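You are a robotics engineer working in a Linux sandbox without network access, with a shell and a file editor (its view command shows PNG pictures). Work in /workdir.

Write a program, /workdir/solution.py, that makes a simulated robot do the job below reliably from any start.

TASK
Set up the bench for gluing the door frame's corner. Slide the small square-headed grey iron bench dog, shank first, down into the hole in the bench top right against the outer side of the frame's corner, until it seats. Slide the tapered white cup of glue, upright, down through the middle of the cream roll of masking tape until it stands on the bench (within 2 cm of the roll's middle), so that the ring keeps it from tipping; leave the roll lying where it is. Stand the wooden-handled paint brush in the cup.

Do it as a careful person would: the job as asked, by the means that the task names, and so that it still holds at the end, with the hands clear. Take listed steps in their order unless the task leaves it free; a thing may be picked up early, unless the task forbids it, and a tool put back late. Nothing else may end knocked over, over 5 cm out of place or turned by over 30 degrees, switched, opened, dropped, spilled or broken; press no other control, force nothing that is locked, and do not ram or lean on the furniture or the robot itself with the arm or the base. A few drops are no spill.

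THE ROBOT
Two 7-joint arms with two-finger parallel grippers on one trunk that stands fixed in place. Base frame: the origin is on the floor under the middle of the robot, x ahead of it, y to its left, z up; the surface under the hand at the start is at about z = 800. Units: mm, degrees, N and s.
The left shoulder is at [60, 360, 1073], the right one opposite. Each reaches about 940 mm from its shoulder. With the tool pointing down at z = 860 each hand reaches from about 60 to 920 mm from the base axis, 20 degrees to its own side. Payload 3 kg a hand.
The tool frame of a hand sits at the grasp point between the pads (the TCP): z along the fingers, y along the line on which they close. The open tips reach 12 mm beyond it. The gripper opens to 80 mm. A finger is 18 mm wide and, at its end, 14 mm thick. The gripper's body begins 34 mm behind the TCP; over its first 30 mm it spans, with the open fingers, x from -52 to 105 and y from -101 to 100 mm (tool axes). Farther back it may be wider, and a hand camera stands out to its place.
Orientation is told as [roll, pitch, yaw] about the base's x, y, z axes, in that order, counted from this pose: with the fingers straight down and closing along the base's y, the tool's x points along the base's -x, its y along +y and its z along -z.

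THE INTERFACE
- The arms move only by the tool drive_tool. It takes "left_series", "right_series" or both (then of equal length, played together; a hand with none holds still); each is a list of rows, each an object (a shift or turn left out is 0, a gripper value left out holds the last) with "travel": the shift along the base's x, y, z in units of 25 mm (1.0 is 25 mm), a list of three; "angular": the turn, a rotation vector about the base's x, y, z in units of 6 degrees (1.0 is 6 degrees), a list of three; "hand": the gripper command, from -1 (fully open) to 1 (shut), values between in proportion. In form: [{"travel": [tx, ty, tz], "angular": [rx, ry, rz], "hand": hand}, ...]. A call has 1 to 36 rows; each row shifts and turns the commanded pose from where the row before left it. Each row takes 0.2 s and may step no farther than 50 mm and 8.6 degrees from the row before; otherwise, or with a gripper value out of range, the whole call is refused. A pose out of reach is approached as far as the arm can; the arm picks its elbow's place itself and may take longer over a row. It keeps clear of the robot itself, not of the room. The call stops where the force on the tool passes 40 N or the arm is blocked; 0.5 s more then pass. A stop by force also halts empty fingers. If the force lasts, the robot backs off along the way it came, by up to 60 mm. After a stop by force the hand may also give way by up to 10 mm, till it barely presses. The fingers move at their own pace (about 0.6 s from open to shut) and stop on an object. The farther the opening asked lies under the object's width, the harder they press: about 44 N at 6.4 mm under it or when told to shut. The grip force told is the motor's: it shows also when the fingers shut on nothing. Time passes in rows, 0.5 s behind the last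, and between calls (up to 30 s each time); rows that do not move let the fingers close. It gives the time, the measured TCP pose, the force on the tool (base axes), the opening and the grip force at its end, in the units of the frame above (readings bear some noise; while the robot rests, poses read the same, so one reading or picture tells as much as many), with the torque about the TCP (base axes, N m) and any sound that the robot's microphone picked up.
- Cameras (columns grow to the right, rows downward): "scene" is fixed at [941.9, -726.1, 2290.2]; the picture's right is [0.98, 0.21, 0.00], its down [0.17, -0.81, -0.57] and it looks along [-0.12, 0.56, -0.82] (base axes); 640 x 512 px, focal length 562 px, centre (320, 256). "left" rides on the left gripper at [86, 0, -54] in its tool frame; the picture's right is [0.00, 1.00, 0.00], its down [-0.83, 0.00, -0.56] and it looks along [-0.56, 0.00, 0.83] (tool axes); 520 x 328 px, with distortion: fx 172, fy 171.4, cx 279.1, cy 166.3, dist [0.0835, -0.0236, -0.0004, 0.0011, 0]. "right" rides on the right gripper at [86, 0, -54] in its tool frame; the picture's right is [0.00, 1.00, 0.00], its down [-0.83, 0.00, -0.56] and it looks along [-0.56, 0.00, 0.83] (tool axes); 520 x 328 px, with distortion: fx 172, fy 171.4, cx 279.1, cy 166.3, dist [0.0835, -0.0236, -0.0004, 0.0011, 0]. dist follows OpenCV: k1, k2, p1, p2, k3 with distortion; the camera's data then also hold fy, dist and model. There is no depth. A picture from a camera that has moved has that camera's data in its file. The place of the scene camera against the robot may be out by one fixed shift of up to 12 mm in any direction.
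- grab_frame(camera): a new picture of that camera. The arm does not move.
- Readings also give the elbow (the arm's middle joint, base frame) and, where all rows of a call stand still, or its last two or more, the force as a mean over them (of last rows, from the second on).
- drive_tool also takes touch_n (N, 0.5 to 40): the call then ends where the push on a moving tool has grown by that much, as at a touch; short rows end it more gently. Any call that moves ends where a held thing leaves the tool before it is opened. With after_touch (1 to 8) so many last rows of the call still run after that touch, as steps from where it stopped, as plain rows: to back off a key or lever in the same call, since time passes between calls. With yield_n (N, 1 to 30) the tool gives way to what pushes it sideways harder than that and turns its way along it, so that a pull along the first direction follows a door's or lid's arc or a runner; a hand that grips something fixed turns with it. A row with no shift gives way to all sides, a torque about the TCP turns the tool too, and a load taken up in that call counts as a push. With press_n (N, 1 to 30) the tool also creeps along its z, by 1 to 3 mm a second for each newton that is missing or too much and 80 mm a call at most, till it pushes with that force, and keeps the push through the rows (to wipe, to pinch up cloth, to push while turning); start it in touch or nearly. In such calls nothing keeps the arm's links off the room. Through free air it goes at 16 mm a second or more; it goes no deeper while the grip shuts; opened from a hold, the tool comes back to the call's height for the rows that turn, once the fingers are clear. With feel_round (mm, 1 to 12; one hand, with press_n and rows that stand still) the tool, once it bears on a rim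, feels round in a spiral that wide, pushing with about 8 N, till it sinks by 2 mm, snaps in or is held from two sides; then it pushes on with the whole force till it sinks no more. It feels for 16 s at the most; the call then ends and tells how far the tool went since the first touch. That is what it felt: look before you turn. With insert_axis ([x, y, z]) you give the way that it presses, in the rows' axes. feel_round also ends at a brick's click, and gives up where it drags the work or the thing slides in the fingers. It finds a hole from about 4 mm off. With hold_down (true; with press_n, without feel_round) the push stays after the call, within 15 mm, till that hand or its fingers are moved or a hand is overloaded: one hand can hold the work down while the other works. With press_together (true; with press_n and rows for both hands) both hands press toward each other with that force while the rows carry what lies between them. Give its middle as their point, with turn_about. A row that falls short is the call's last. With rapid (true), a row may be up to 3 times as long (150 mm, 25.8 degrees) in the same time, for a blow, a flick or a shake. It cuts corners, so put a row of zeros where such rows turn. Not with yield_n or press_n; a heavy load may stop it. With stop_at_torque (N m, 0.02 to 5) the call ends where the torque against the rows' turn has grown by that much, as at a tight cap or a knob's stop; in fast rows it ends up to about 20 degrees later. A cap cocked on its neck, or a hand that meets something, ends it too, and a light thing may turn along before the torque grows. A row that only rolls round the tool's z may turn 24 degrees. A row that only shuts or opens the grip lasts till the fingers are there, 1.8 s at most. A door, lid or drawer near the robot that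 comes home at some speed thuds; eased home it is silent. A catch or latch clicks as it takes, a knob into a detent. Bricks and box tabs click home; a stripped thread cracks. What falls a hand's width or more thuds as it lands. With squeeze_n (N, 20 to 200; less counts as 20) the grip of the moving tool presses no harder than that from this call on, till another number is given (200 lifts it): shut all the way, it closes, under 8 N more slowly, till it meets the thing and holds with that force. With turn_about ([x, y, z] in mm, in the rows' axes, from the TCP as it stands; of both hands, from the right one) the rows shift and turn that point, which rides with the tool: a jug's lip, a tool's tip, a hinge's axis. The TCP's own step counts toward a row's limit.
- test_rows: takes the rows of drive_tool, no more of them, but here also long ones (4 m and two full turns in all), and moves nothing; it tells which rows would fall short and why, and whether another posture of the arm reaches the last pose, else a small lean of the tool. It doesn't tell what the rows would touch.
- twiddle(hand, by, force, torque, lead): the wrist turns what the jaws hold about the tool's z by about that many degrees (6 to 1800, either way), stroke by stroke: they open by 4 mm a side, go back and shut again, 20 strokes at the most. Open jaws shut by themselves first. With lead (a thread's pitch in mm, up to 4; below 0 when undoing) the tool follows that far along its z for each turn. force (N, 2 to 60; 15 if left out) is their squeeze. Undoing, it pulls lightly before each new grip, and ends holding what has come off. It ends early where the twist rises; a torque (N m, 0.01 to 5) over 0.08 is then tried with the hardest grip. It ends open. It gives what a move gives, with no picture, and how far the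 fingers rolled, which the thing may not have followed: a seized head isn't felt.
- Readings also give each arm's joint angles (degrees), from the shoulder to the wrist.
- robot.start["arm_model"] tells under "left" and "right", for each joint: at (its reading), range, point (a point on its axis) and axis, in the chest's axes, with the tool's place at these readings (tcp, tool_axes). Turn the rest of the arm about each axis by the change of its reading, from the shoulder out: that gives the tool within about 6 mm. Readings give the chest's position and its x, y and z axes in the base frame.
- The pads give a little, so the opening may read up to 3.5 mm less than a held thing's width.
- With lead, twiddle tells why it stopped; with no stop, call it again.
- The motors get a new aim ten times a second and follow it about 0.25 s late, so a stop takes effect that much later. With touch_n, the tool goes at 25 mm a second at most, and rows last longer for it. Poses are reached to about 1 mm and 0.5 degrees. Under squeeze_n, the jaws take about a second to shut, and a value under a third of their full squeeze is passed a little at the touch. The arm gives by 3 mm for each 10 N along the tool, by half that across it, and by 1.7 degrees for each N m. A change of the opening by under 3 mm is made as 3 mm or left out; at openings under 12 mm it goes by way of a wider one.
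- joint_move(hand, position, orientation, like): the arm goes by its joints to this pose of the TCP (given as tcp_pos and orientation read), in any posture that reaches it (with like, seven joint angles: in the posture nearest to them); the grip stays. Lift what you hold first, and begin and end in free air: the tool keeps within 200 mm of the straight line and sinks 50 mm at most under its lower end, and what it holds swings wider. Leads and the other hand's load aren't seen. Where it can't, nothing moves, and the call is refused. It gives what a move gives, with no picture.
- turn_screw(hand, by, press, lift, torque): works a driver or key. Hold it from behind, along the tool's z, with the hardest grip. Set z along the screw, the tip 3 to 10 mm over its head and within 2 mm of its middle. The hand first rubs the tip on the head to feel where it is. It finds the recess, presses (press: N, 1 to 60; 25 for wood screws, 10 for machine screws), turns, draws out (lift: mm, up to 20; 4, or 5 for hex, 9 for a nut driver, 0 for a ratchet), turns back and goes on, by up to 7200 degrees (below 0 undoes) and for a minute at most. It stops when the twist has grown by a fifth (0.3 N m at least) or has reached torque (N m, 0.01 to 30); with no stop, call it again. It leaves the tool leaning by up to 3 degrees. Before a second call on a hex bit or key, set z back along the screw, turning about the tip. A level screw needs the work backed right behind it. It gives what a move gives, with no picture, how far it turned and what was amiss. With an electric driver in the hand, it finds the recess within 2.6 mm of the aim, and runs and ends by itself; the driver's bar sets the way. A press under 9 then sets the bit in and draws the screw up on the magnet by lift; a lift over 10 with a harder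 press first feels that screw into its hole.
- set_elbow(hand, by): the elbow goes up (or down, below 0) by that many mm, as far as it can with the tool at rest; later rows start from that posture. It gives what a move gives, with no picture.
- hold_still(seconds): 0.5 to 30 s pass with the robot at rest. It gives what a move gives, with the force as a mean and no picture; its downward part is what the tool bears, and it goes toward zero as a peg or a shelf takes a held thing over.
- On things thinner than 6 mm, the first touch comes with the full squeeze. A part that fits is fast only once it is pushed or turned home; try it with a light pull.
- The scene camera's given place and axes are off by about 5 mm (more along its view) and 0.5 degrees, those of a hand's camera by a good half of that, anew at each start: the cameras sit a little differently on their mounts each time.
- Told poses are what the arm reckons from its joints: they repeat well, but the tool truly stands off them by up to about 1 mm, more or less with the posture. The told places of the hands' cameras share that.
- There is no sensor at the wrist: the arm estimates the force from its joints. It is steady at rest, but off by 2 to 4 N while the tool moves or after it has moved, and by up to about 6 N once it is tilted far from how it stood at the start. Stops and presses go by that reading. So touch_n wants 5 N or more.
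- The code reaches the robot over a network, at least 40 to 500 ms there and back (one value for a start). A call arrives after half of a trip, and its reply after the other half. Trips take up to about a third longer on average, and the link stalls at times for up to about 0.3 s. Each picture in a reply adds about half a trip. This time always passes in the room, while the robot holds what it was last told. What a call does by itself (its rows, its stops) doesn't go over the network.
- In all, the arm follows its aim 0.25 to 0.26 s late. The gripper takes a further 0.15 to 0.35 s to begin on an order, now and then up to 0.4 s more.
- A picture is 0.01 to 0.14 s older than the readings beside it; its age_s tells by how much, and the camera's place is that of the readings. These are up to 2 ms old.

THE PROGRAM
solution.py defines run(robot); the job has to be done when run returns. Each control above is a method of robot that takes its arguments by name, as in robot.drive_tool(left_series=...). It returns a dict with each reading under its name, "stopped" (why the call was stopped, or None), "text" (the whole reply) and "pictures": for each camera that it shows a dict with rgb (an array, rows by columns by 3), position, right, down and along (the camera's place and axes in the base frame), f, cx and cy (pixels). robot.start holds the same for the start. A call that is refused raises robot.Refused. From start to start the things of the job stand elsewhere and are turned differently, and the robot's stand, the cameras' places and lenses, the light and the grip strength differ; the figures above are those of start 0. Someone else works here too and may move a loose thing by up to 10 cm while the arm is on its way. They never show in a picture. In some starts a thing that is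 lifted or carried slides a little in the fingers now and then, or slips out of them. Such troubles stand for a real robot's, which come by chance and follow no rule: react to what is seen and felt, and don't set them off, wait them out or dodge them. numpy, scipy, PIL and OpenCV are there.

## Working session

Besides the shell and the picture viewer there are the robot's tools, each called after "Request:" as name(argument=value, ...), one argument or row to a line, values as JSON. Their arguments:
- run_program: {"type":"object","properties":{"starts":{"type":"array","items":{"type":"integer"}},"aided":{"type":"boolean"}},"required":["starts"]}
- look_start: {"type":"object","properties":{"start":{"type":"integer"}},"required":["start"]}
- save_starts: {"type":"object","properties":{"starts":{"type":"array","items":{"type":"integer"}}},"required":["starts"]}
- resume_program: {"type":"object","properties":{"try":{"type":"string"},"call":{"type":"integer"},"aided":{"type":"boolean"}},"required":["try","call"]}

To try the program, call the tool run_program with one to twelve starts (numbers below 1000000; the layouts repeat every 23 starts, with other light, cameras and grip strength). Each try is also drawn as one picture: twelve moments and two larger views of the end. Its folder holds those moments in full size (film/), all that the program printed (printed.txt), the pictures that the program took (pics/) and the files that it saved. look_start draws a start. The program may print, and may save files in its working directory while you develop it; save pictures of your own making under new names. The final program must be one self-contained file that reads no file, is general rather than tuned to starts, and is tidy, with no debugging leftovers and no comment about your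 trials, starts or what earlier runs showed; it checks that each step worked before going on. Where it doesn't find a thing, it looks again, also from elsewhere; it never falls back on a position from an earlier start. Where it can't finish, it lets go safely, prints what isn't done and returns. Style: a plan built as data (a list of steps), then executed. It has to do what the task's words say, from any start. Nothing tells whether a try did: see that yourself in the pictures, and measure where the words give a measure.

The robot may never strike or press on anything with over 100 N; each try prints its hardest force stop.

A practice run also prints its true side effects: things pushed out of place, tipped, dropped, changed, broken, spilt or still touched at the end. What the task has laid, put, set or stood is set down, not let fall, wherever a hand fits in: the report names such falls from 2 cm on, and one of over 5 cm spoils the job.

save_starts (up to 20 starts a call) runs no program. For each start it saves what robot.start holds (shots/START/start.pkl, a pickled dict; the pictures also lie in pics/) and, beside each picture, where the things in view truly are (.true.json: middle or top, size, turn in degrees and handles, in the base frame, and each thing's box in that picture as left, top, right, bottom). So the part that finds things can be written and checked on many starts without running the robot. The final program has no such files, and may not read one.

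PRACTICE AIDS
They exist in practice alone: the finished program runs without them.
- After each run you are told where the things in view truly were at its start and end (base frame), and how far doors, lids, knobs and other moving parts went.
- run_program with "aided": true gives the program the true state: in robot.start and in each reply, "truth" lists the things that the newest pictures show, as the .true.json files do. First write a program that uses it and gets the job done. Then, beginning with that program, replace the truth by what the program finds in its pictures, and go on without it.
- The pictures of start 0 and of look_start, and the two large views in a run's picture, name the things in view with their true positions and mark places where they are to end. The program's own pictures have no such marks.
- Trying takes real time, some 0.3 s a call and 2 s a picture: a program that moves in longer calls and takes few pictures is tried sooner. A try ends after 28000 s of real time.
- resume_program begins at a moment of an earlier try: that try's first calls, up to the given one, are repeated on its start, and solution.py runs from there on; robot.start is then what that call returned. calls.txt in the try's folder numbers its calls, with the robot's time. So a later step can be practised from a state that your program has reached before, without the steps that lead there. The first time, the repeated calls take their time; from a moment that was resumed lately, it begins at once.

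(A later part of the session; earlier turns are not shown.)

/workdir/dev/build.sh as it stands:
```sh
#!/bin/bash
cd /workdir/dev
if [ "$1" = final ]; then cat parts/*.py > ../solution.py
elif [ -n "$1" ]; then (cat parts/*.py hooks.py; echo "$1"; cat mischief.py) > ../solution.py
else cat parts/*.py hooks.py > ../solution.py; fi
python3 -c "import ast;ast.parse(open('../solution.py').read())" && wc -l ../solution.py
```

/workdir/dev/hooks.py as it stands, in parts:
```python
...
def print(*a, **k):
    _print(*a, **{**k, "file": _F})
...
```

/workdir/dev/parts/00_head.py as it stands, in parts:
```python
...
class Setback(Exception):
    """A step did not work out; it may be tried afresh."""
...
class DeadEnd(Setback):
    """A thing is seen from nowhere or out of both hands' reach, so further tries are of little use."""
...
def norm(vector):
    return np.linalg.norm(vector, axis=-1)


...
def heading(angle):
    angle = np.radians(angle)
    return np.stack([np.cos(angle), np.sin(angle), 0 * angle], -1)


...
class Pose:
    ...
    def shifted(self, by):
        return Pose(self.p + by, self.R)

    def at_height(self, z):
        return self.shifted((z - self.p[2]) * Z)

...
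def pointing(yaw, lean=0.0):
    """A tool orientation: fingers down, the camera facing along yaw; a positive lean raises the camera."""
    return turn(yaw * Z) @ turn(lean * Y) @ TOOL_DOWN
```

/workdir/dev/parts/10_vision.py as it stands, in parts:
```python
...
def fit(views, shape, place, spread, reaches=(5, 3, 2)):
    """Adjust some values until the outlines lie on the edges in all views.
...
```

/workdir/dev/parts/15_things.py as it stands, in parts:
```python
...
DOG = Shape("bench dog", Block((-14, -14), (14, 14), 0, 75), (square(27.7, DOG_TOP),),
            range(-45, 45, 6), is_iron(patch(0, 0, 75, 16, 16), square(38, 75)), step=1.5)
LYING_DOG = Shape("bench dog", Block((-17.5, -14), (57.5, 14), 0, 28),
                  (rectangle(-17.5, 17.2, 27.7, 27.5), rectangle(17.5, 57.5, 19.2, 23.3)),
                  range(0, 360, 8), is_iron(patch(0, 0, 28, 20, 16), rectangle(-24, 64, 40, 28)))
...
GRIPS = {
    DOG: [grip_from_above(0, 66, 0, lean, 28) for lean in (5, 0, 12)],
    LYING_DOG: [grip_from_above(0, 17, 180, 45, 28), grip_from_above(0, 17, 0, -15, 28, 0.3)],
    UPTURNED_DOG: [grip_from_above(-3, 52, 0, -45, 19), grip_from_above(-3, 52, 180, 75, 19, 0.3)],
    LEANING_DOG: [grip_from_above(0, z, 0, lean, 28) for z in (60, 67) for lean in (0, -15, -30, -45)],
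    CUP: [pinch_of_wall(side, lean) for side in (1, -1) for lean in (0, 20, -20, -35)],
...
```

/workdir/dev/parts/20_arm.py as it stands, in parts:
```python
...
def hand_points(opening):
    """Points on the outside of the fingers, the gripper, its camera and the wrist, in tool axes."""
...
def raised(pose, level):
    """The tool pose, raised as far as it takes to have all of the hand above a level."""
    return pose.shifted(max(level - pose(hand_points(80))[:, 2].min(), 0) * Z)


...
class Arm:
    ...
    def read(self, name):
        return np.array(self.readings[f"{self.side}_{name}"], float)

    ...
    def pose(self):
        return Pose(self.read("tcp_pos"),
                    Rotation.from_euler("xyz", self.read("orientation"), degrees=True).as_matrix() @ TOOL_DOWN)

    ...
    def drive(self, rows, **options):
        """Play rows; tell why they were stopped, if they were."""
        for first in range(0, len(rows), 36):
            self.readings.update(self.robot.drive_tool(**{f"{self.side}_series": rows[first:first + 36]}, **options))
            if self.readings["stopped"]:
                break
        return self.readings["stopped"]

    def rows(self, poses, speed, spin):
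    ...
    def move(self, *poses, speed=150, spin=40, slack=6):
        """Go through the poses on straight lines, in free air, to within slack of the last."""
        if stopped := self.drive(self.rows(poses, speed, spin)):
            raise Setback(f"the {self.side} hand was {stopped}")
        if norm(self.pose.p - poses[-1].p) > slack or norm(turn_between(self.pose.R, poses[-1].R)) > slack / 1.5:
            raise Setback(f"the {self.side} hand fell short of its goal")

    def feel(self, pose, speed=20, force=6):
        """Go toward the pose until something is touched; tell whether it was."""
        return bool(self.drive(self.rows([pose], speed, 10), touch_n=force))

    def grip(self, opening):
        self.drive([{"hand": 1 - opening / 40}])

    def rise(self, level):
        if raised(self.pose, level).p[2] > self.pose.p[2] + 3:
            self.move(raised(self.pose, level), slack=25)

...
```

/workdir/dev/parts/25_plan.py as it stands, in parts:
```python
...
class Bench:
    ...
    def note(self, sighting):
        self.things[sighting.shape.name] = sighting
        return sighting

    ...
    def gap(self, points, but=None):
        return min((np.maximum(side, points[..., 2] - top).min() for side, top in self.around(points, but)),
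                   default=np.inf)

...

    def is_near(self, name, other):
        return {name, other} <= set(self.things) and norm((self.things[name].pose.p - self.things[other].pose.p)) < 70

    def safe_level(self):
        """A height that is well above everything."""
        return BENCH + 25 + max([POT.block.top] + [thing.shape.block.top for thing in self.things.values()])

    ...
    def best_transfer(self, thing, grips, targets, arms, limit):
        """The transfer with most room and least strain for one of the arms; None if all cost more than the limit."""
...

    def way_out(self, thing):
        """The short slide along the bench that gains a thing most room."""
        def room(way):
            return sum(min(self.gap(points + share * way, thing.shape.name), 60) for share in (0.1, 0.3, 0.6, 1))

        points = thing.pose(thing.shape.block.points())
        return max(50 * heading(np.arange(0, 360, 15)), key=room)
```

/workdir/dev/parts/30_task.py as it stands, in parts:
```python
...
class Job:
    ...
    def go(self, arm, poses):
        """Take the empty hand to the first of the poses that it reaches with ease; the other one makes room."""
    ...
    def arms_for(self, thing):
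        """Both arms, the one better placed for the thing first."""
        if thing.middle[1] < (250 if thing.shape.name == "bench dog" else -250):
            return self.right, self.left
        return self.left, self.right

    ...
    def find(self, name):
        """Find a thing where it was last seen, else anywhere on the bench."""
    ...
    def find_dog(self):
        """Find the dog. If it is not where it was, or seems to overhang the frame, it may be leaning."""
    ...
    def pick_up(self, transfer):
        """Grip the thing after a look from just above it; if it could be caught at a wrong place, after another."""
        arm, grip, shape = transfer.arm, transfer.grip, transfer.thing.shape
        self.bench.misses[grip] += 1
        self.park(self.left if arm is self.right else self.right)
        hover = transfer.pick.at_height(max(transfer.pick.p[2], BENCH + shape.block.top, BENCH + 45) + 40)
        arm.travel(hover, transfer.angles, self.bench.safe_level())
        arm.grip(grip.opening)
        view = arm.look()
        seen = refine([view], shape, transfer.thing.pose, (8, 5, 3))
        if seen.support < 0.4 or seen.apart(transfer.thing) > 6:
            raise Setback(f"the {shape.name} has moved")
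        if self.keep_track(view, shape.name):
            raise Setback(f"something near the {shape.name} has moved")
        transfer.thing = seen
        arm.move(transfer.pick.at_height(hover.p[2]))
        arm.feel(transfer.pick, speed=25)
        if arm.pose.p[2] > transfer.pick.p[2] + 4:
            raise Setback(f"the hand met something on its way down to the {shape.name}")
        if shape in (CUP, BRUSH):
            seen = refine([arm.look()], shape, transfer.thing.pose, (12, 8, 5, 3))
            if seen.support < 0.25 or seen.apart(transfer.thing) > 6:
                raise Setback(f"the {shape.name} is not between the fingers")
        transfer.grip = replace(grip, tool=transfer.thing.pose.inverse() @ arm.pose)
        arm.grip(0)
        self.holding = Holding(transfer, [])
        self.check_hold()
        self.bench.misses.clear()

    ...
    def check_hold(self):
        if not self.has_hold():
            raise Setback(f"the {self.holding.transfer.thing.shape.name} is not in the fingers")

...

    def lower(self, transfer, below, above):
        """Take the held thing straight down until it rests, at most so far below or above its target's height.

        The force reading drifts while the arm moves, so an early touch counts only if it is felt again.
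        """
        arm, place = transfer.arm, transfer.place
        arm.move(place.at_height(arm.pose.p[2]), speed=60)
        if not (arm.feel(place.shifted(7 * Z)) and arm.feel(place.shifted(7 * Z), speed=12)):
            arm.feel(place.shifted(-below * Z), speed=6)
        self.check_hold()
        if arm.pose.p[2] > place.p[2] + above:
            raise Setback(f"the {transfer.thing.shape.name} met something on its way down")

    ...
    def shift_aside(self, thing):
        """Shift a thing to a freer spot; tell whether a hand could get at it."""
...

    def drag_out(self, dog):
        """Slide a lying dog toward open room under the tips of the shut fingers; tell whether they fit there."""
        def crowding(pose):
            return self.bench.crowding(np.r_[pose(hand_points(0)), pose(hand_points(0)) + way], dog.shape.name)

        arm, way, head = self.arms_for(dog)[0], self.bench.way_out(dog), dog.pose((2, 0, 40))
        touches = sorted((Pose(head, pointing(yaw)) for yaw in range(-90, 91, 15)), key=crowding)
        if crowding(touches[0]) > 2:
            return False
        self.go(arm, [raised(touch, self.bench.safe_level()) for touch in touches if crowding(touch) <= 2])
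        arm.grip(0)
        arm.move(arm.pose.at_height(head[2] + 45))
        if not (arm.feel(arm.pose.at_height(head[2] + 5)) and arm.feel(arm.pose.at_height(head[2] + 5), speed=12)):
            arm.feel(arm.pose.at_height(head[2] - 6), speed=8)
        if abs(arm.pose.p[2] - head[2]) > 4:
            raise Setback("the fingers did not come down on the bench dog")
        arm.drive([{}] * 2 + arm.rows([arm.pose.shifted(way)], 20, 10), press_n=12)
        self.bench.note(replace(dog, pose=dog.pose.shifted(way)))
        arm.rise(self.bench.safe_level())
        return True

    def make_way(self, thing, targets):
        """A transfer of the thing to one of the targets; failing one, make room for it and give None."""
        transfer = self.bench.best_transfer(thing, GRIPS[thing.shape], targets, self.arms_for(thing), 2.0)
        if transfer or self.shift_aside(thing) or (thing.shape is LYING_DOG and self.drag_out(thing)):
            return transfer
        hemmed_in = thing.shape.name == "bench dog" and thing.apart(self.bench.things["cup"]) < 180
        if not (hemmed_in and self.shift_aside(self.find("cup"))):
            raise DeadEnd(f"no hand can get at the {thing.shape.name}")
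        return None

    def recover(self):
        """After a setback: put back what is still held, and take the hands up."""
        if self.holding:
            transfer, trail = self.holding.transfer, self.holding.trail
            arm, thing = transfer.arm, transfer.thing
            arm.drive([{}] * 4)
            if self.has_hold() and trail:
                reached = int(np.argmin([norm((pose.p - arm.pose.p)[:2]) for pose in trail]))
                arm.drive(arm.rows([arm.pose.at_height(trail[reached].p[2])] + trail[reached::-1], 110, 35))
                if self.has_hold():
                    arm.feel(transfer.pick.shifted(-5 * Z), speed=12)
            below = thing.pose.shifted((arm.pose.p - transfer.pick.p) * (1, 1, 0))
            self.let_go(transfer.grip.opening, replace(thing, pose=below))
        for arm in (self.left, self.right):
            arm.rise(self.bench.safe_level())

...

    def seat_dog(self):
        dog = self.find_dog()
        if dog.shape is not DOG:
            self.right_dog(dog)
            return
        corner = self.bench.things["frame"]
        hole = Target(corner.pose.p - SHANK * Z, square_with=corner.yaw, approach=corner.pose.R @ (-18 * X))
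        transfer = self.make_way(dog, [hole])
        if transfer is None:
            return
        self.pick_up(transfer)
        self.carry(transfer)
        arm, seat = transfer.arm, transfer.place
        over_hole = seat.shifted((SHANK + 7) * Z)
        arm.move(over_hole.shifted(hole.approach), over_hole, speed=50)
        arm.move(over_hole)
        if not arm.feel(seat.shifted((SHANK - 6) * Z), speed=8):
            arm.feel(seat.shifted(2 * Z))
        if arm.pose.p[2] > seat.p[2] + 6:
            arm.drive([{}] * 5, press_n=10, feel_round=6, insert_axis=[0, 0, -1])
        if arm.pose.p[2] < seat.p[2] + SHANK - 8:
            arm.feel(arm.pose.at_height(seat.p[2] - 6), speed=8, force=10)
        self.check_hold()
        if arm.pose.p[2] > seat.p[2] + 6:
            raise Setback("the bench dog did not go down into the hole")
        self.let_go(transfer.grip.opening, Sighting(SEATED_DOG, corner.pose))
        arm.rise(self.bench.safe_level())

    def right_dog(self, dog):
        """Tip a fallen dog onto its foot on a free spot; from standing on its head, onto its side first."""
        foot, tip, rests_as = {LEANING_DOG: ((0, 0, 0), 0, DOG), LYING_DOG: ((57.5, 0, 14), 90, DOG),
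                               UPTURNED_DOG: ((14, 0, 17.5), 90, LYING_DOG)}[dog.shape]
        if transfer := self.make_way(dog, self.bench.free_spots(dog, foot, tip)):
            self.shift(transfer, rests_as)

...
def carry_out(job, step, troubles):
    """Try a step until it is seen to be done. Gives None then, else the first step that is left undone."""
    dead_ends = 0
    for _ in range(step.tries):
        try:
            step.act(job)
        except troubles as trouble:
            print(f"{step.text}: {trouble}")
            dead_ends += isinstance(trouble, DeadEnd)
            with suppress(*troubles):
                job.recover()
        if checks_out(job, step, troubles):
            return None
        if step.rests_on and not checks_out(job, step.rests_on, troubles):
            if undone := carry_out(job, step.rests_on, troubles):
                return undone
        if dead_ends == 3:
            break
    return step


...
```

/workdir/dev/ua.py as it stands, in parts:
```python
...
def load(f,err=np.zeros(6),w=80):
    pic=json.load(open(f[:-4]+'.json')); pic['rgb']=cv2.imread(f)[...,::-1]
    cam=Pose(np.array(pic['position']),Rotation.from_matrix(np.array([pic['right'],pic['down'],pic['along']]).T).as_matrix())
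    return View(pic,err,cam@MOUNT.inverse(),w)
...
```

```bash
cd /workdir; python3 - <<'E'
p='dev/parts/30_task.py'; s=open(p).read()
old=s[s.index('    def drag_out(self, dog):'):s.index('    def recover(self):')]
new='''    def drag_out(self, dog):
        """Slide a hemmed-in lying dog toward open room under the tips of the shut fingers; tell whether they fit."""
        def fits(touch):
            return self.bench.crowding(np.r_[touch(hand), touch(hand) + way], dog.shape.name) < 2

        arm, hand = self.arms_for(dog)[0], hand_points(0)
        way, head = self.bench.way_out(dog), dog.pose((2, 0, 40))
        touches = [Pose(head, pointing(yaw)) for yaw in sorted(range(-90, 91, 15), key=abs)]
        if way is None or not any(map(fits, touches)):
            return False
        self.go(arm, [raised(touch, self.bench.safe_level()) for touch in filter(fits, touches)])
        arm.grip(0)
        arm.move(arm.pose.at_height(head[2] + 45))
        arm.sink(arm.pose.at_height(head[2]), 6)
        if abs(arm.pose.p[2] - head[2]) > 4:
            raise Setback("the fingers did not come down on the bench dog")
        arm.drive([{}] * 2 + arm.rows([arm.pose.shifted(way)], 20, 10), press_n=11)
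        self.bench.note(replace(dog, pose=dog.pose.shifted(way)))
        arm.rise(self.bench.safe_level())
        return True

    def make_way(self, thing, targets):
        """A transfer of the thing to one of the targets; failing one, make room for it and give None."""
        transfer = self.bench.best_transfer(thing, GRIPS[thing.shape], targets, self.arms_for(thing), 2.0)
        if transfer or self.shift_aside(thing) or (thing.shape is LYING_DOG and self.drag_out(thing)):
            return transfer
        raise DeadEnd(f"no hand can get at the {thing.shape.name}")

'''
s=s.replace(old,new)
old=s[s.index('    def lower(self, transfer'):s.index('        self.check_hold()\n        if arm.pose.p[2] > place.p[2] + above')]
s=s.replace(old,'''    def lower(self, transfer, below, above):
        """Take the held thing straight down until it rests, at most so far below or above its target's height."""
        arm, place = transfer.arm, transfer.place
        arm.move(place.at_height(arm.pose.p[2]), speed=60)
        arm.sink(place, below)
''')
s=s.replace('''    def seat_dog(self):
        dog = self.find_dog()
        if dog.shape is not DOG:
            self.right_dog(dog)
            return
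        corner''','''    def seat_dog(self):
        """Seat the dog, or first right it. A cup that may hide it or bar the way to it is shifted for the next try."""
        try:
            dog = self.find_dog()
            if dog.shape is DOG:
                self.insert_dog(dog)
            else:
                self.right_dog(dog)
        except DeadEnd:
            if self.bench.is_near("bench dog", "cup", 180):
                self.shift_aside(self.find("cup"))
            raise

    def insert_dog(self, dog):
        corner''')
s=s.replace("if dead_ends == 3:","if dead_ends == 4:")
open(p,'w').write(s)
p='dev/parts/20_arm.py'; s=open(p).read()
s=s.replace('''    def grip(self, opening):
''','''    def sink(self, pose, beyond):
        """Go down to a touch that is expected at the pose, and at most so far beyond it.

        The force reading drifts while the arm moves, so an early touch counts only if it is felt again.
        """
        if not (self.feel(pose.shifted(7 * Z)) and self.feel(pose.shifted(7 * Z), speed=12)):
            self.feel(pose.shifted(-beyond * Z), speed=6)

    def grip(self, opening):
''')
open(p,'w').write(s)
p='dev/parts/25_plan.py'; s=open(p).read()
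s=s[:s.index('    def way_out(')]+'''    def way_out(self, thing):
        """The short slide, on the robot's side, that gains a thing most room; None if it has room enough."""
        def room(way):
            return sum(min(self.gap(points + share * way, thing.shape.name), 60) for share in (0.1, 0.3, 0.6, 1))

        points = thing.pose(thing.shape.block.points())
        best = max(50 * heading(np.arange(90, 271, 15)), key=room)
        return best if room(best) > room(0 * X) + 15 else None
'''
s=s.replace('''    def is_near(self, name, other):
        return {name, other} <= set(self.things) and norm((self.things[name].pose.p - self.things[other].pose.p)) < 70
''','''    def is_near(self, name, other, within=70):
        things = self.things
        return {name, other} <= set(things) and norm(things[name].pose.p - things[other].pose.p) < within
''')
open(p,'w').write(s)
E
grep -n "" runs/058_start8/calls.txt | sed -n 62,80p | tr '\n' ';'; dev/build.sh 'DROPS={}; RESUME=("058_start8",15,2,3)'; python3 - <<'E'
import pickle
D=pickle.load(open('/workdir/runs/058_start8/data.pkl','rb'))
for i in range(12,19): print(i,D[i]['t'],D[i]['tag'],{k:(v[0],v[1].round()) for k,v in D[i]['things'].items() if k=='bench dog'})
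E
```

```text
62:62 98.5 s drive_tool;63:63 99.9 s joint_move;64:64 101.1 s drive_tool;65:65 102.1 s hold_still;66:66 102.3 s grab_frame;67:67 106.5 s drive_tool;68:68 107.5 s hold_still;69:69 107.6 s grab_frame;70:70 111.9 s drive_tool;71:71 113.0 s drive_tool;72:72 114.1 s hold_still;73:73 114.2 s grab_frame;74:74 115.0 s drive_tool;75:75 117.6 s drive_tool;76:76 119.5 s drive_tool;77:77 123.2 s drive_tool;78:78 124.8 s drive_tool;79:79 126.2 s drive_tool;80:80 127.1 s drive_tool;1747 ../solution.py
12 102.1 find_dog/confirm/look_at {'bench dog': ('DOG', array([ 521., -335.,  800.]))}
13 107.5 find_dog/confirm/look_at {'bench dog': ('DOG', array([ 521., -335.,  800.]))}
14 114.1 carry_out/seat_dog/pick_up {'bench dog': ('DOG', array([ 523., -331.,  800.]))}
15 133.6 checks_out/dog_is_seated/look_at {'bench dog': ('DOG', array([ 582., -130.,  800.]))}
16 139.5 checks_out/dog_is_seated/look_at {'bench dog': ('DOG', array([ 582., -130.,  800.]))}
17 142.2 find_dog/confirm/look_at {'bench dog': ('DOG', array([ 582., -130.,  800.]))}
18 147.4 find_dog/confirm/look_at {'bench dog': ('DOG', array([ 582., -130.,  800.]))}
```

```bash
cd /workdir; sed -n 80,90p runs/058_start8/calls.txt | tr '\n' ';'
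```

```text
80 127.1 s drive_tool;81 128.3 s drive_tool;82 129.5 s drive_tool;83 131.2 s joint_move;84 132.6 s drive_tool;85 133.6 s hold_still;86 133.7 s grab_frame;87 134.9 s drive_tool;88 137.0 s joint_move;89 138.4 s drive_tool;90 139.5 s hold_still;
```

Request:
resume_program(
  try="058_start8",
  call=83,
  aided=true,
)

```text
start 8: the program ran to its end; ended at 493 s after 227 calls; force stops 0; side effects: none; picture: runs/060_start8/film.png
truly, at the start (base frame, mm): iron bench dog middle [523.0, -331.0, 837.0], turned -92.0 degrees; dog hole top [598.0, -130.0, 760.0], turned -90.0 degrees; glue cup middle [503.0, -119.0, 838.0], turned 127.0 degrees; bench end top [1080.0, 500.0, 800.0], turned -90.0 degrees; paint brush middle [478.0, 99.0, 808.0], turned 131.0 degrees; tape measure middle [537.0, -490.0, 833.0], turned -90.0 degrees
truly, at the end (base frame, mm): iron bench dog middle [599.0, -130.0, 797.0], turned -180.0 degrees; dog hole top [598.0, -130.0, 760.0], turned -90.0 degrees; glue cup middle [441.0, -219.0, 838.0], turned 126.0 degrees; bench end top [1080.0, 500.0, 800.0], turned -90.0 degrees; paint brush middle [478.0, 99.0, 808.0], turned 131.0 degrees; packing block middle [450.0, 650.0, 820.0], turned -90.0 degrees; packing block middle [300.0, 650.0, 820.0], turned -90.0 degrees; tape measure middle [537.0, -490.0, 833.0], turned -90.0 degrees
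```

```bash
cd /workdir; cut -c1-200 runs/060_start8/log.txt
```

```text
[140] confirm None #1
[160] confirm None #5
[205] confirm None #11
[272] confirm None #20
[283] confirm None #22
[299] confirm None #24
[311] confirm None #26
[325] confirm CUP [ 493.8 -120.3] yaw -0 sup 0.98 err [-0.2 -0.3] #28
[325] plan left grip 0 yaw -0 swing 0 tip 0 to [ 440.  -220.2  800. ] q [ 26.  29.  19. 116.  -6.  31.  48.] 1.0s
[336] picked w 3.8 f 38 sup 1.00 held err [-0.4 -1.8 -0.3] tilt 1 #30
[340] carried held err [-1.  -1.4 -0.8] tilt 1 [ 32.  32.  24. 107. -13.  37.  62.]
[345] lowered dz 0.5 [0.2 1.7 2.8] held err [-0.7 -1.4 -0.2] tilt 1
seat the bench dog in the hole: the bench dog is nowhere to be seen
[366] dog_is_seated False #32
[374] confirm LYING_DOG [ 549.1 -131.2] yaw -71 sup 0.94 err [ 0.1 -0.2] #34
[374] plan None 0.0s
[374] plan right grip 8 yaw -71 swing 0 tip 0 to [ 440.  -400.2  800. ] q [ 13.  24.  12. 128. -11.  28. -74.] 0.6s
[390] picked w 27.8 f 38 sup 0.86 held err [-0.9 -0.5  0. ] tilt 90 #35
[396] carried held err [-0.1 -0.6 -0.6] tilt 90 [   2.    0.   -9.  159.    1.   21. -117.]
[401] lowered dz -0.1 [-0.3  2.3 -4.7] held err [-0.7 -0.5 -0.1] tilt 90
[404] dog_is_seated False #35
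[414] confirm LYING_DOG [ 447.4 -418.2] yaw -70 sup 0.96 err [ 0.4 -0.2] #37
[414] plan right grip 0 yaw -70 swing 0 tip 90 to [ 440.  -400.2  800. ] q [  4.  10.   2. 154. -88.  44. -22.] 0.3s
[430] picked w 27.8 f 38 sup 1.00 held err [-0.9 -0.1 -0.1] tilt 90 #38
[435] carried held err [-0.4  0.2  0. ] tilt 0 [  18.   11.  -39.  139.   41.   72. -159.]
[440] lowered dz 0.4 [-2.   0.3 -3.3] held err [-0.7  0.4 -0.1] tilt 0
[442] dog_is_seated False #38
[454] confirm DOG [ 441.2 -400.2] yaw 20 sup 1.00 err [ 0.2 -0.2] #40
[454] plan right grip 0 yaw 20 swing -20 tip 0 to [ 598.5 -130.2  760. ] q [ -3.  -2.  -3. 156.  -4.  30. -22.] 0.4s
[464] picked w 27.8 f 38 sup 1.00 held err [-0.2  0.1 -0.4] tilt 0 #41
[468] carried held err [0.  0.6 0.2] tilt 0 [ 10.  20.  14. 119.  -4.  46.  26.]
[488] dog_is_seated True #43
Done: the dog is seated, the cup stands in the roll and the brush in the cup.
iron bench dog [599.0, -130.0, 797.0] tilt 0; glue cup [441.0, -219.0, 838.0] tilt 0; paint brush [478.0, 99.0, 808.0] tilt 0; 
```

```bash
cd /workdir; dev/build.sh final; awk 'length>120' solution.py; python3 -m pyflakes solution.py 2>/dev/null; cp solution.py dev/final_061.py
```

```text
1548 ../solution.py
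```

Request:
run_program(
  starts=[170,171,172,173,174,175,176,177,178,179,180,181],
)

```text
start 170: the program ran to its end; ended at 297 s after 200 calls; force stops 0; side effects: none; picture: runs/061_start170/film.png
truly, at the start (base frame, mm): iron bench dog middle [546.0, -104.0, 837.0], turned -49.0 degrees; dog hole top [648.0, -30.0, 760.0], turned -90.0 degrees; glue cup middle [717.0, 348.0, 838.0], turned 46.0 degrees; bench end top [1130.0, 600.0, 800.0], turned -90.0 degrees; paint brush middle [583.0, 146.0, 808.0], turned -77.0 degrees
truly, at the end (base frame, mm): iron bench dog middle [648.0, -30.0, 797.0], turned -90.0 degrees; glue cup middle [844.0, 447.0, 838.0], turned 49.0 degrees; bench end top [1130.0, 600.0, 800.0], turned -90.0 degrees; paint brush middle [836.0, 416.0, 908.0], turned 75.0 degrees; packing block middle [350.0, 750.0, 820.0], turned -90.0 degrees; packing block middle [500.0, 750.0, 820.0], turned -90.0 degrees; tape measure middle [587.0, -390.0, 833.0], turned -90.0 degrees
seat the bench dog in the hole: the right hand was stopped in row 8 (right hand): the held thing left the tool; the commanded pose is now the measured one
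Done: the dog is seated, the cup stands in the roll and the brush in the cup.

start 171: the program ran to its end; ended at 401 s after 276 calls; force stops 0; side effects: none; picture: runs/061_start171/film.png
truly, at the start (base frame, mm): iron bench dog middle [580.0, 14.0, 837.0], turned 87.0 degrees; dog hole top [598.0, 120.0, 760.0], turned -90.0 degrees; glue cup middle [480.0, 347.0, 838.0], turned 102.0 degrees; bench end top [1080.0, 750.0, 800.0], turned -90.0 degrees; paint brush middle [513.0, 513.0, 808.0], turned 145.0 degrees
truly, at the end (base frame, mm): iron bench dog middle [598.0, 120.0, 797.0], turned 90.0 degrees; glue cup middle [879.0, 499.0, 838.0], turned 72.0 degrees; bench end top [1080.0, 750.0, 800.0], turned -90.0 degrees; paint brush middle [853.0, 518.0, 908.0], turned -36.0 degrees; packing block middle [450.0, 900.0, 820.0], turned -90.0 degrees; packing block middle [300.0, 900.0, 820.0], turned -90.0 degrees
seat the bench dog in the hole: the right hand was stopped in row 5 (right hand): the held thing left the tool; the commanded pose is now the measured one
stand the brush in the cup: the hand met something on its way down to the brush
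stand the brush in the cup: the left hand was stopped in row 16 (left hand): the held thing left the tool; the commanded pose is now the measured one
Done: the dog is seated, the cup stands in the roll and the brush in the cup.

start 172: the program ran to its end; ended at 344 s after 183 calls; force stops 0; side effects: none; picture: runs/061_start172/film.png
truly, at the start (base frame, mm): iron bench dog middle [568.0, -264.0, 837.0], turned -64.0 degrees; dog hole top [598.0, -80.0, 760.0], turned -90.0 degrees; glue cup middle [337.0, 77.0, 838.0], turned -159.0 degrees; bench end top [1080.0, 550.0, 800.0], turned -90.0 degrees; paint brush middle [513.0, 287.0, 808.0], turned 146.0 degrees
truly, at the end (base frame, mm): iron bench dog middle [598.0, -79.0, 797.0], turned -90.0 degrees; dog hole top [598.0, -80.0, 760.0], turned -90.0 degrees; glue cup middle [799.0, 219.0, 838.0], turned -159.0 degrees; bench end top [1080.0, 550.0, 800.0], turned -90.0 degrees; paint brush middle [772.0, 236.0, 908.0], turned -32.0 degrees; packing block middle [450.0, 700.0, 820.0], turned -90.0 degrees; packing block middle [300.0, 700.0, 820.0], turned -90.0 degrees; tape measure middle [537.0, -440.0, 833.0], turned -90.0 degrees
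Done: the dog is seated, the cup stands in the roll and the brush in the cup.

start 173: the program ran to its end; ended at 313 s after 179 calls; force stops 0; side effects: none; picture: runs/061_start173/film.png
truly, at the start (base frame, mm): iron bench dog middle [504.0, -441.0, 837.0], turned 140.0 degrees; dog hole top [598.0, -180.0, 760.0], turned -90.0 degrees; glue cup middle [416.0, -33.0, 838.0], turned -162.0 degrees; bench end top [1080.0, 450.0, 800.0], turned -90.0 degrees; paint brush middle [418.0, 150.0, 808.0], turned 64.0 degrees; masking tape middle [759.0, 388.0, 812.0], turned -90.0 degrees; tape measure middle [537.0, -540.0, 833.0], turned -90.0 degrees; brush water pot middle [890.0, 420.0, 847.0], turned -90.0 degrees
truly, at the end (base frame, mm): iron bench dog middle [598.0, -179.0, 797.0], turned -180.0 degrees; dog hole top [598.0, -180.0, 760.0], turned -90.0 degrees; glue cup middle [761.0, 388.0, 838.0], turned -163.0 degrees; bench end top [1080.0, 450.0, 800.0], turned -90.0 degrees; paint brush middle [759.0, 420.0, 908.0], turned -87.0 degrees; packing block middle [450.0, 600.0, 820.0], turned -90.0 degrees; packing block middle [300.0, 600.0, 820.0], turned -90.0 degrees; tape measure middle [537.0, -540.0, 833.0], turned -90.0 degrees
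Done: the dog is seated, the cup stands in the roll and the brush in the cup.

start 174: the program ran to its end; ended at 333 s after 181 calls; force stops 0; side effects: none; picture: runs/061_start174/film.png
truly, at the start (base frame, mm): iron bench dog middle [556.0, -254.0, 837.0], turned -153.0 degrees; dog hole top [598.0, -80.0, 760.0], turned -90.0 degrees; glue cup middle [345.0, 158.0, 838.0], turned -92.0 degrees; bench end top [1080.0, 550.0, 800.0], turned -90.0 degrees; paint brush middle [343.0, 407.0, 808.0], turned 124.0 degrees; masking tape middle [641.0, 475.0, 812.0], turned -90.0 degrees
truly, at the end (base frame, mm): iron bench dog middle [598.0, -79.0, 797.0], turned -180.0 degrees; dog hole top [598.0, -80.0, 760.0], turned -90.0 degrees; glue cup middle [642.0, 476.0, 838.0], turned -91.0 degrees; bench end top [1080.0, 550.0, 800.0], turned -90.0 degrees; paint brush middle [624.0, 502.0, 908.0], turned -55.0 degrees; packing block middle [450.0, 700.0, 820.0], turned -90.0 degrees; packing block middle [300.0, 700.0, 820.0], turned -90.0 degrees; tape measure middle [537.0, -440.0, 833.0], turned -90.0 degrees
Done: the dog is seated, the cup stands in the roll and the brush in the cup.

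start 175: the program ran to its end; ended at 316 s after 209 calls; force stops 0; side effects: none; picture: runs/061_start175/film.png
truly, at the start (base frame, mm): iron bench dog middle [533.0, -229.0, 837.0], turned -54.0 degrees; dog hole top [648.0, -30.0, 760.0], turned -90.0 degrees; glue cup middle [505.0, 170.0, 838.0], turned 73.0 degrees; bench end top [1130.0, 600.0, 800.0], turned -90.0 degrees; paint brush middle [483.0, 417.0, 808.0], turned 29.0 degrees
truly, at the end (base frame, mm): glue cup middle [859.0, 394.0, 838.0], turned 72.0 degrees; bench end top [1130.0, 600.0, 800.0], turned -90.0 degrees; paint brush middle [844.0, 422.0, 908.0], turned -62.0 degrees; packing block middle [350.0, 750.0, 820.0], turned -90.0 degrees; packing block middle [500.0, 750.0, 820.0], turned -90.0 degrees; tape measure middle [587.0, -390.0, 833.0], turned -90.0 degrees
stand the brush in the cup: the brush has moved
Done: the dog is seated, the cup stands in the roll and the brush in the cup.

start 176: the program ran to its end; ended at 342 s after 182 calls; force stops 0; side effects: none; picture: runs/061_start176/film.png
truly, at the start (base frame, mm): iron bench dog middle [535.0, -256.0, 837.0], turned 30.0 degrees; dog hole top [648.0, -130.0, 760.0], turned -90.0 degrees; glue cup middle [387.0, 96.0, 838.0], turned 97.0 degrees; bench end top [1130.0, 500.0, 800.0], turned -90.0 degrees; paint brush middle [606.0, 337.0, 808.0], turned -82.0 degrees; masking tape middle [809.0, 423.0, 812.0], turned -90.0 degrees
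truly, at the end (base frame, mm): iron bench dog middle [648.0, -130.0, 797.0], turned -1.0 degrees; dog hole top [648.0, -130.0, 760.0], turned -90.0 degrees; glue cup middle [811.0, 422.0, 838.0], turned 95.0 degrees; bench end top [1130.0, 500.0, 800.0], turned -90.0 degrees; paint brush middle [799.0, 393.0, 908.0], turned 68.0 degrees; packing block middle [350.0, 650.0, 820.0], turned -90.0 degrees; packing block middle [500.0, 650.0, 820.0], turned -90.0 degrees; tape measure middle [587.0, -490.0, 833.0], turned -90.0 degrees
Done: the dog is seated, the cup stands in the roll and the brush in the cup.

start 177: the program ran to its end; ended at 287 s after 183 calls; force stops 0; side effects: none; picture: runs/061_start177/film.png
truly, at the start (base frame, mm): iron bench dog middle [469.0, -231.0, 837.0], turned -45.0 degrees; dog hole top [598.0, -80.0, 760.0], turned -90.0 degrees; glue cup middle [550.0, 154.0, 838.0], turned -68.0 degrees; bench end top [1080.0, 550.0, 800.0], turned -90.0 degrees; paint brush middle [480.0, 447.0, 808.0], turned 116.0 degrees; masking tape middle [693.0, 303.0, 812.0], turned -90.0 degrees
truly, at the end (base frame, mm): iron bench dog middle [597.0, -80.0, 797.0], turned -90.0 degrees; dog hole top [598.0, -80.0, 760.0], turned -90.0 degrees; glue cup middle [696.0, 303.0, 838.0], turned -68.0 degrees; bench end top [1080.0, 550.0, 800.0], turned -90.0 degrees; paint brush middle [682.0, 331.0, 908.0], turned -65.0 degrees; packing block middle [450.0, 700.0, 820.0], turned -90.0 degrees; packing block middle [300.0, 700.0, 820.0], turned -90.0 degrees; tape measure middle [537.0, -440.0, 833.0], turned -90.0 degrees
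Done: the dog is seated, the cup stands in the roll and the brush in the cup.

start 178: the program ran to its end; ended at 270 s after 181 calls; force stops 0; side effects: none; picture: runs/061_start178/film.png
truly, at the start (base frame, mm): iron bench dog middle [526.0, -299.0, 837.0], turned 176.0 degrees; dog hole top [648.0, -130.0, 760.0], turned -90.0 degrees; glue cup middle [573.0, 83.0, 838.0], turned 128.0 degrees; bench end top [1130.0, 500.0, 800.0], turned -90.0 degrees; paint brush middle [611.0, 279.0, 808.0], turned 85.0 degrees; masking tape middle [728.0, 313.0, 812.0], turned -90.0 degrees; tape measure middle [587.0, -490.0, 833.0], turned -90.0 degrees
truly, at the end (base frame, mm): iron bench dog middle [648.0, -130.0, 797.0], turned 180.0 degrees; dog hole top [648.0, -130.0, 760.0], turned -90.0 degrees; glue cup middle [729.0, 313.0, 838.0], turned 126.0 degrees; bench end top [1130.0, 500.0, 800.0], turned -90.0 degrees; paint brush middle [733.0, 344.0, 908.0], turned -96.0 degrees; packing block middle [350.0, 650.0, 820.0], turned -90.0 degrees; packing block middle [500.0, 650.0, 820.0], turned -90.0 degrees; tape measure middle [587.0, -490.0, 833.0], turned -90.0 degrees
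Done: the dog is seated, the cup stands in the roll and the brush in the cup.

start 179: the program ran to its end; ended at 305 s after 183 calls; force stops 0; side effects: none; picture: runs/061_start179/film.png
truly, at the start (base frame, mm): iron bench dog middle [473.0, -425.0, 837.0], turned -173.0 degrees; dog hole top [598.0, -80.0, 760.0], turned -90.0 degrees; glue cup middle [479.0, 77.0, 838.0], turned 21.0 degrees; bench end top [1080.0, 550.0, 800.0], turned -90.0 degrees; paint brush middle [679.0, 309.0, 808.0], turned 66.0 degrees; tape measure middle [537.0, -440.0, 833.0], turned -90.0 degrees; masking tape middle [881.0, 262.0, 812.0], turned -90.0 degrees
truly, at the end (base frame, mm): iron bench dog middle [597.0, -80.0, 797.0], turned -180.0 degrees; dog hole top [598.0, -80.0, 760.0], turned -90.0 degrees; glue cup middle [882.0, 262.0, 838.0], turned 21.0 degrees; bench end top [1080.0, 550.0, 800.0], turned -90.0 degrees; paint brush middle [863.0, 287.0, 908.0], turned -54.0 degrees; packing block middle [450.0, 700.0, 820.0], turned -90.0 degrees; packing block middle [300.0, 700.0, 820.0], turned -90.0 degrees; tape measure middle [537.0, -440.0, 833.0], turned -90.0 degrees
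Done: the dog is seated, the cup stands in the roll and the brush in the cup.

start 180: the program ran to its end; ended at 294 s after 181 calls; force stops 0; side effects: none; picture: runs/061_start180/film.png
truly, at the start (base frame, mm): iron bench dog middle [550.0, -182.0, 837.0], turned 177.0 degrees; dog hole top [598.0, -80.0, 760.0], turned -90.0 degrees; glue cup middle [445.0, -107.0, 838.0], turned 21.0 degrees; bench end top [1080.0, 550.0, 800.0], turned -90.0 degrees; paint brush middle [583.0, 465.0, 808.0], turned 79.0 degrees; masking tape middle [670.0, 224.0, 812.0], turned -90.0 degrees
truly, at the end (base frame, mm): iron bench dog middle [598.0, -79.0, 797.0], turned -180.0 degrees; dog hole top [598.0, -80.0, 760.0], turned -90.0 degrees; glue cup middle [670.0, 224.0, 838.0], turned 20.0 degrees; bench end top [1080.0, 550.0, 800.0], turned -90.0 degrees; paint brush middle [677.0, 255.0, 908.0], turned -102.0 degrees; packing block middle [450.0, 700.0, 820.0], turned -90.0 degrees; packing block middle [300.0, 700.0, 820.0], turned -90.0 degrees; tape measure middle [537.0, -440.0, 833.0], turned -90.0 degrees
Done: the dog is seated, the cup stands in the roll and the brush in the cup.

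start 181: the program ran to its end; ended at 396 s after 249 calls; force stops 0; side effects: none; picture: runs/061_start181/film.png
truly, at the start (base frame, mm): iron bench dog middle [491.0, -450.0, 837.0], turned -99.0 degrees; dog hole top [598.0, -80.0, 760.0], turned -90.0 degrees; glue cup middle [369.0, 165.0, 838.0], turned 86.0 degrees; bench end top [1080.0, 550.0, 800.0], turned -90.0 degrees; paint brush middle [522.0, 442.0, 808.0], turned -29.0 degrees; tape measure middle [537.0, -440.0, 833.0], turned -90.0 degrees; masking tape middle [745.0, 277.0, 812.0], turned -90.0 degrees
truly, at the end (base frame, mm): iron bench dog middle [597.0, -81.0, 797.0], turned -90.0 degrees; dog hole top [598.0, -80.0, 760.0], turned -90.0 degrees; glue cup middle [747.0, 276.0, 838.0], turned 85.0 degrees; bench end top [1080.0, 550.0, 800.0], turned -90.0 degrees; paint brush middle [739.0, 245.0, 908.0], turned 77.0 degrees; packing block middle [450.0, 700.0, 820.0], turned -90.0 degrees; packing block middle [300.0, 700.0, 820.0], turned -90.0 degrees; tape measure middle [537.0, -440.0, 833.0], turned -90.0 degrees
stand the brush in the cup: the left hand was stopped in row 4 (left hand): the held thing left the tool; the commanded pose is now the measured one
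stand the brush in the cup: the left hand was stopped in row 8 (left hand): the held thing left the tool; the commanded pose is now the measured one
Done: the dog is seated, the cup stands in the roll and the brush in the cup.
```

```bash
cd /workdir; for d in runs/061_*; do echo "== $d"; cut -c1-130 $d/printed.txt; done
```

```text
== runs/061_start170
seat the bench dog in the hole: the right hand was stopped in row 8 (right hand): the held thing left the tool; the commanded pose
Done: the dog is seated, the cup stands in the roll and the brush in the cup.
== runs/061_start171
seat the bench dog in the hole: the right hand was stopped in row 5 (right hand): the held thing left the tool; the commanded pose
stand the brush in the cup: the hand met something on its way down to the brush
stand the brush in the cup: the left hand was stopped in row 16 (left hand): the held thing left the tool; the commanded pose is n
Done: the dog is seated, the cup stands in the roll and the brush in the cup.
== runs/061_start172
Done: the dog is seated, the cup stands in the roll and the brush in the cup.
== runs/061_start173
Done: the dog is seated, the cup stands in the roll and the brush in the cup.
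== runs/061_start174
Done: the dog is seated, the cup stands in the roll and the brush in the cup.
== runs/061_start175
stand the brush in the cup: the brush has moved
Done: the dog is seated, the cup stands in the roll and the brush in the cup.
== runs/061_start176
Done: the dog is seated, the cup stands in the roll and the brush in the cup.
== runs/061_start177
Done: the dog is seated, the cup stands in the roll and the brush in the cup.
== runs/061_start178
Done: the dog is seated, the cup stands in the roll and the brush in the cup.
== runs/061_start179
Done: the dog is seated, the cup stands in the roll and the brush in the cup.
== runs/061_start180
Done: the dog is seated, the cup stands in the roll and the brush in the cup.
== runs/061_start181
stand the brush in the cup: the left hand was stopped in row 4 (left hand): the held thing left the tool; the commanded pose is no
stand the brush in the cup: the left hand was stopped in row 8 (left hand): the held thing left the tool; the commanded pose is no
Done: the dog is seated, the cup stands in the roll and the brush in the cup.
```

```bash
cd /workdir; python3 - <<'E'
import glob,cv2,numpy as np
ims=[]
for d in sorted(glob.glob('runs/061_*')):
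    f=sorted(glob.glob(d+'/pics/*_right.png'))[-1]; im=cv2.imread(f)[40:260,150:410]; cv2.putText(im,d[-3:],(5,20),0,0.6,(0,255,255),2); ims.append(im)
cv2.imwrite('dev/a.png',np.vstack([np.hstack(ims[i:i+6]) for i in (0,6)]))
E
dev/build.sh 'DROPS={"bench dog":3}; ROWS=(4,18); TWIST=(0,70); CUT=(3,5)'
```

```text
1747 ../solution.py
```

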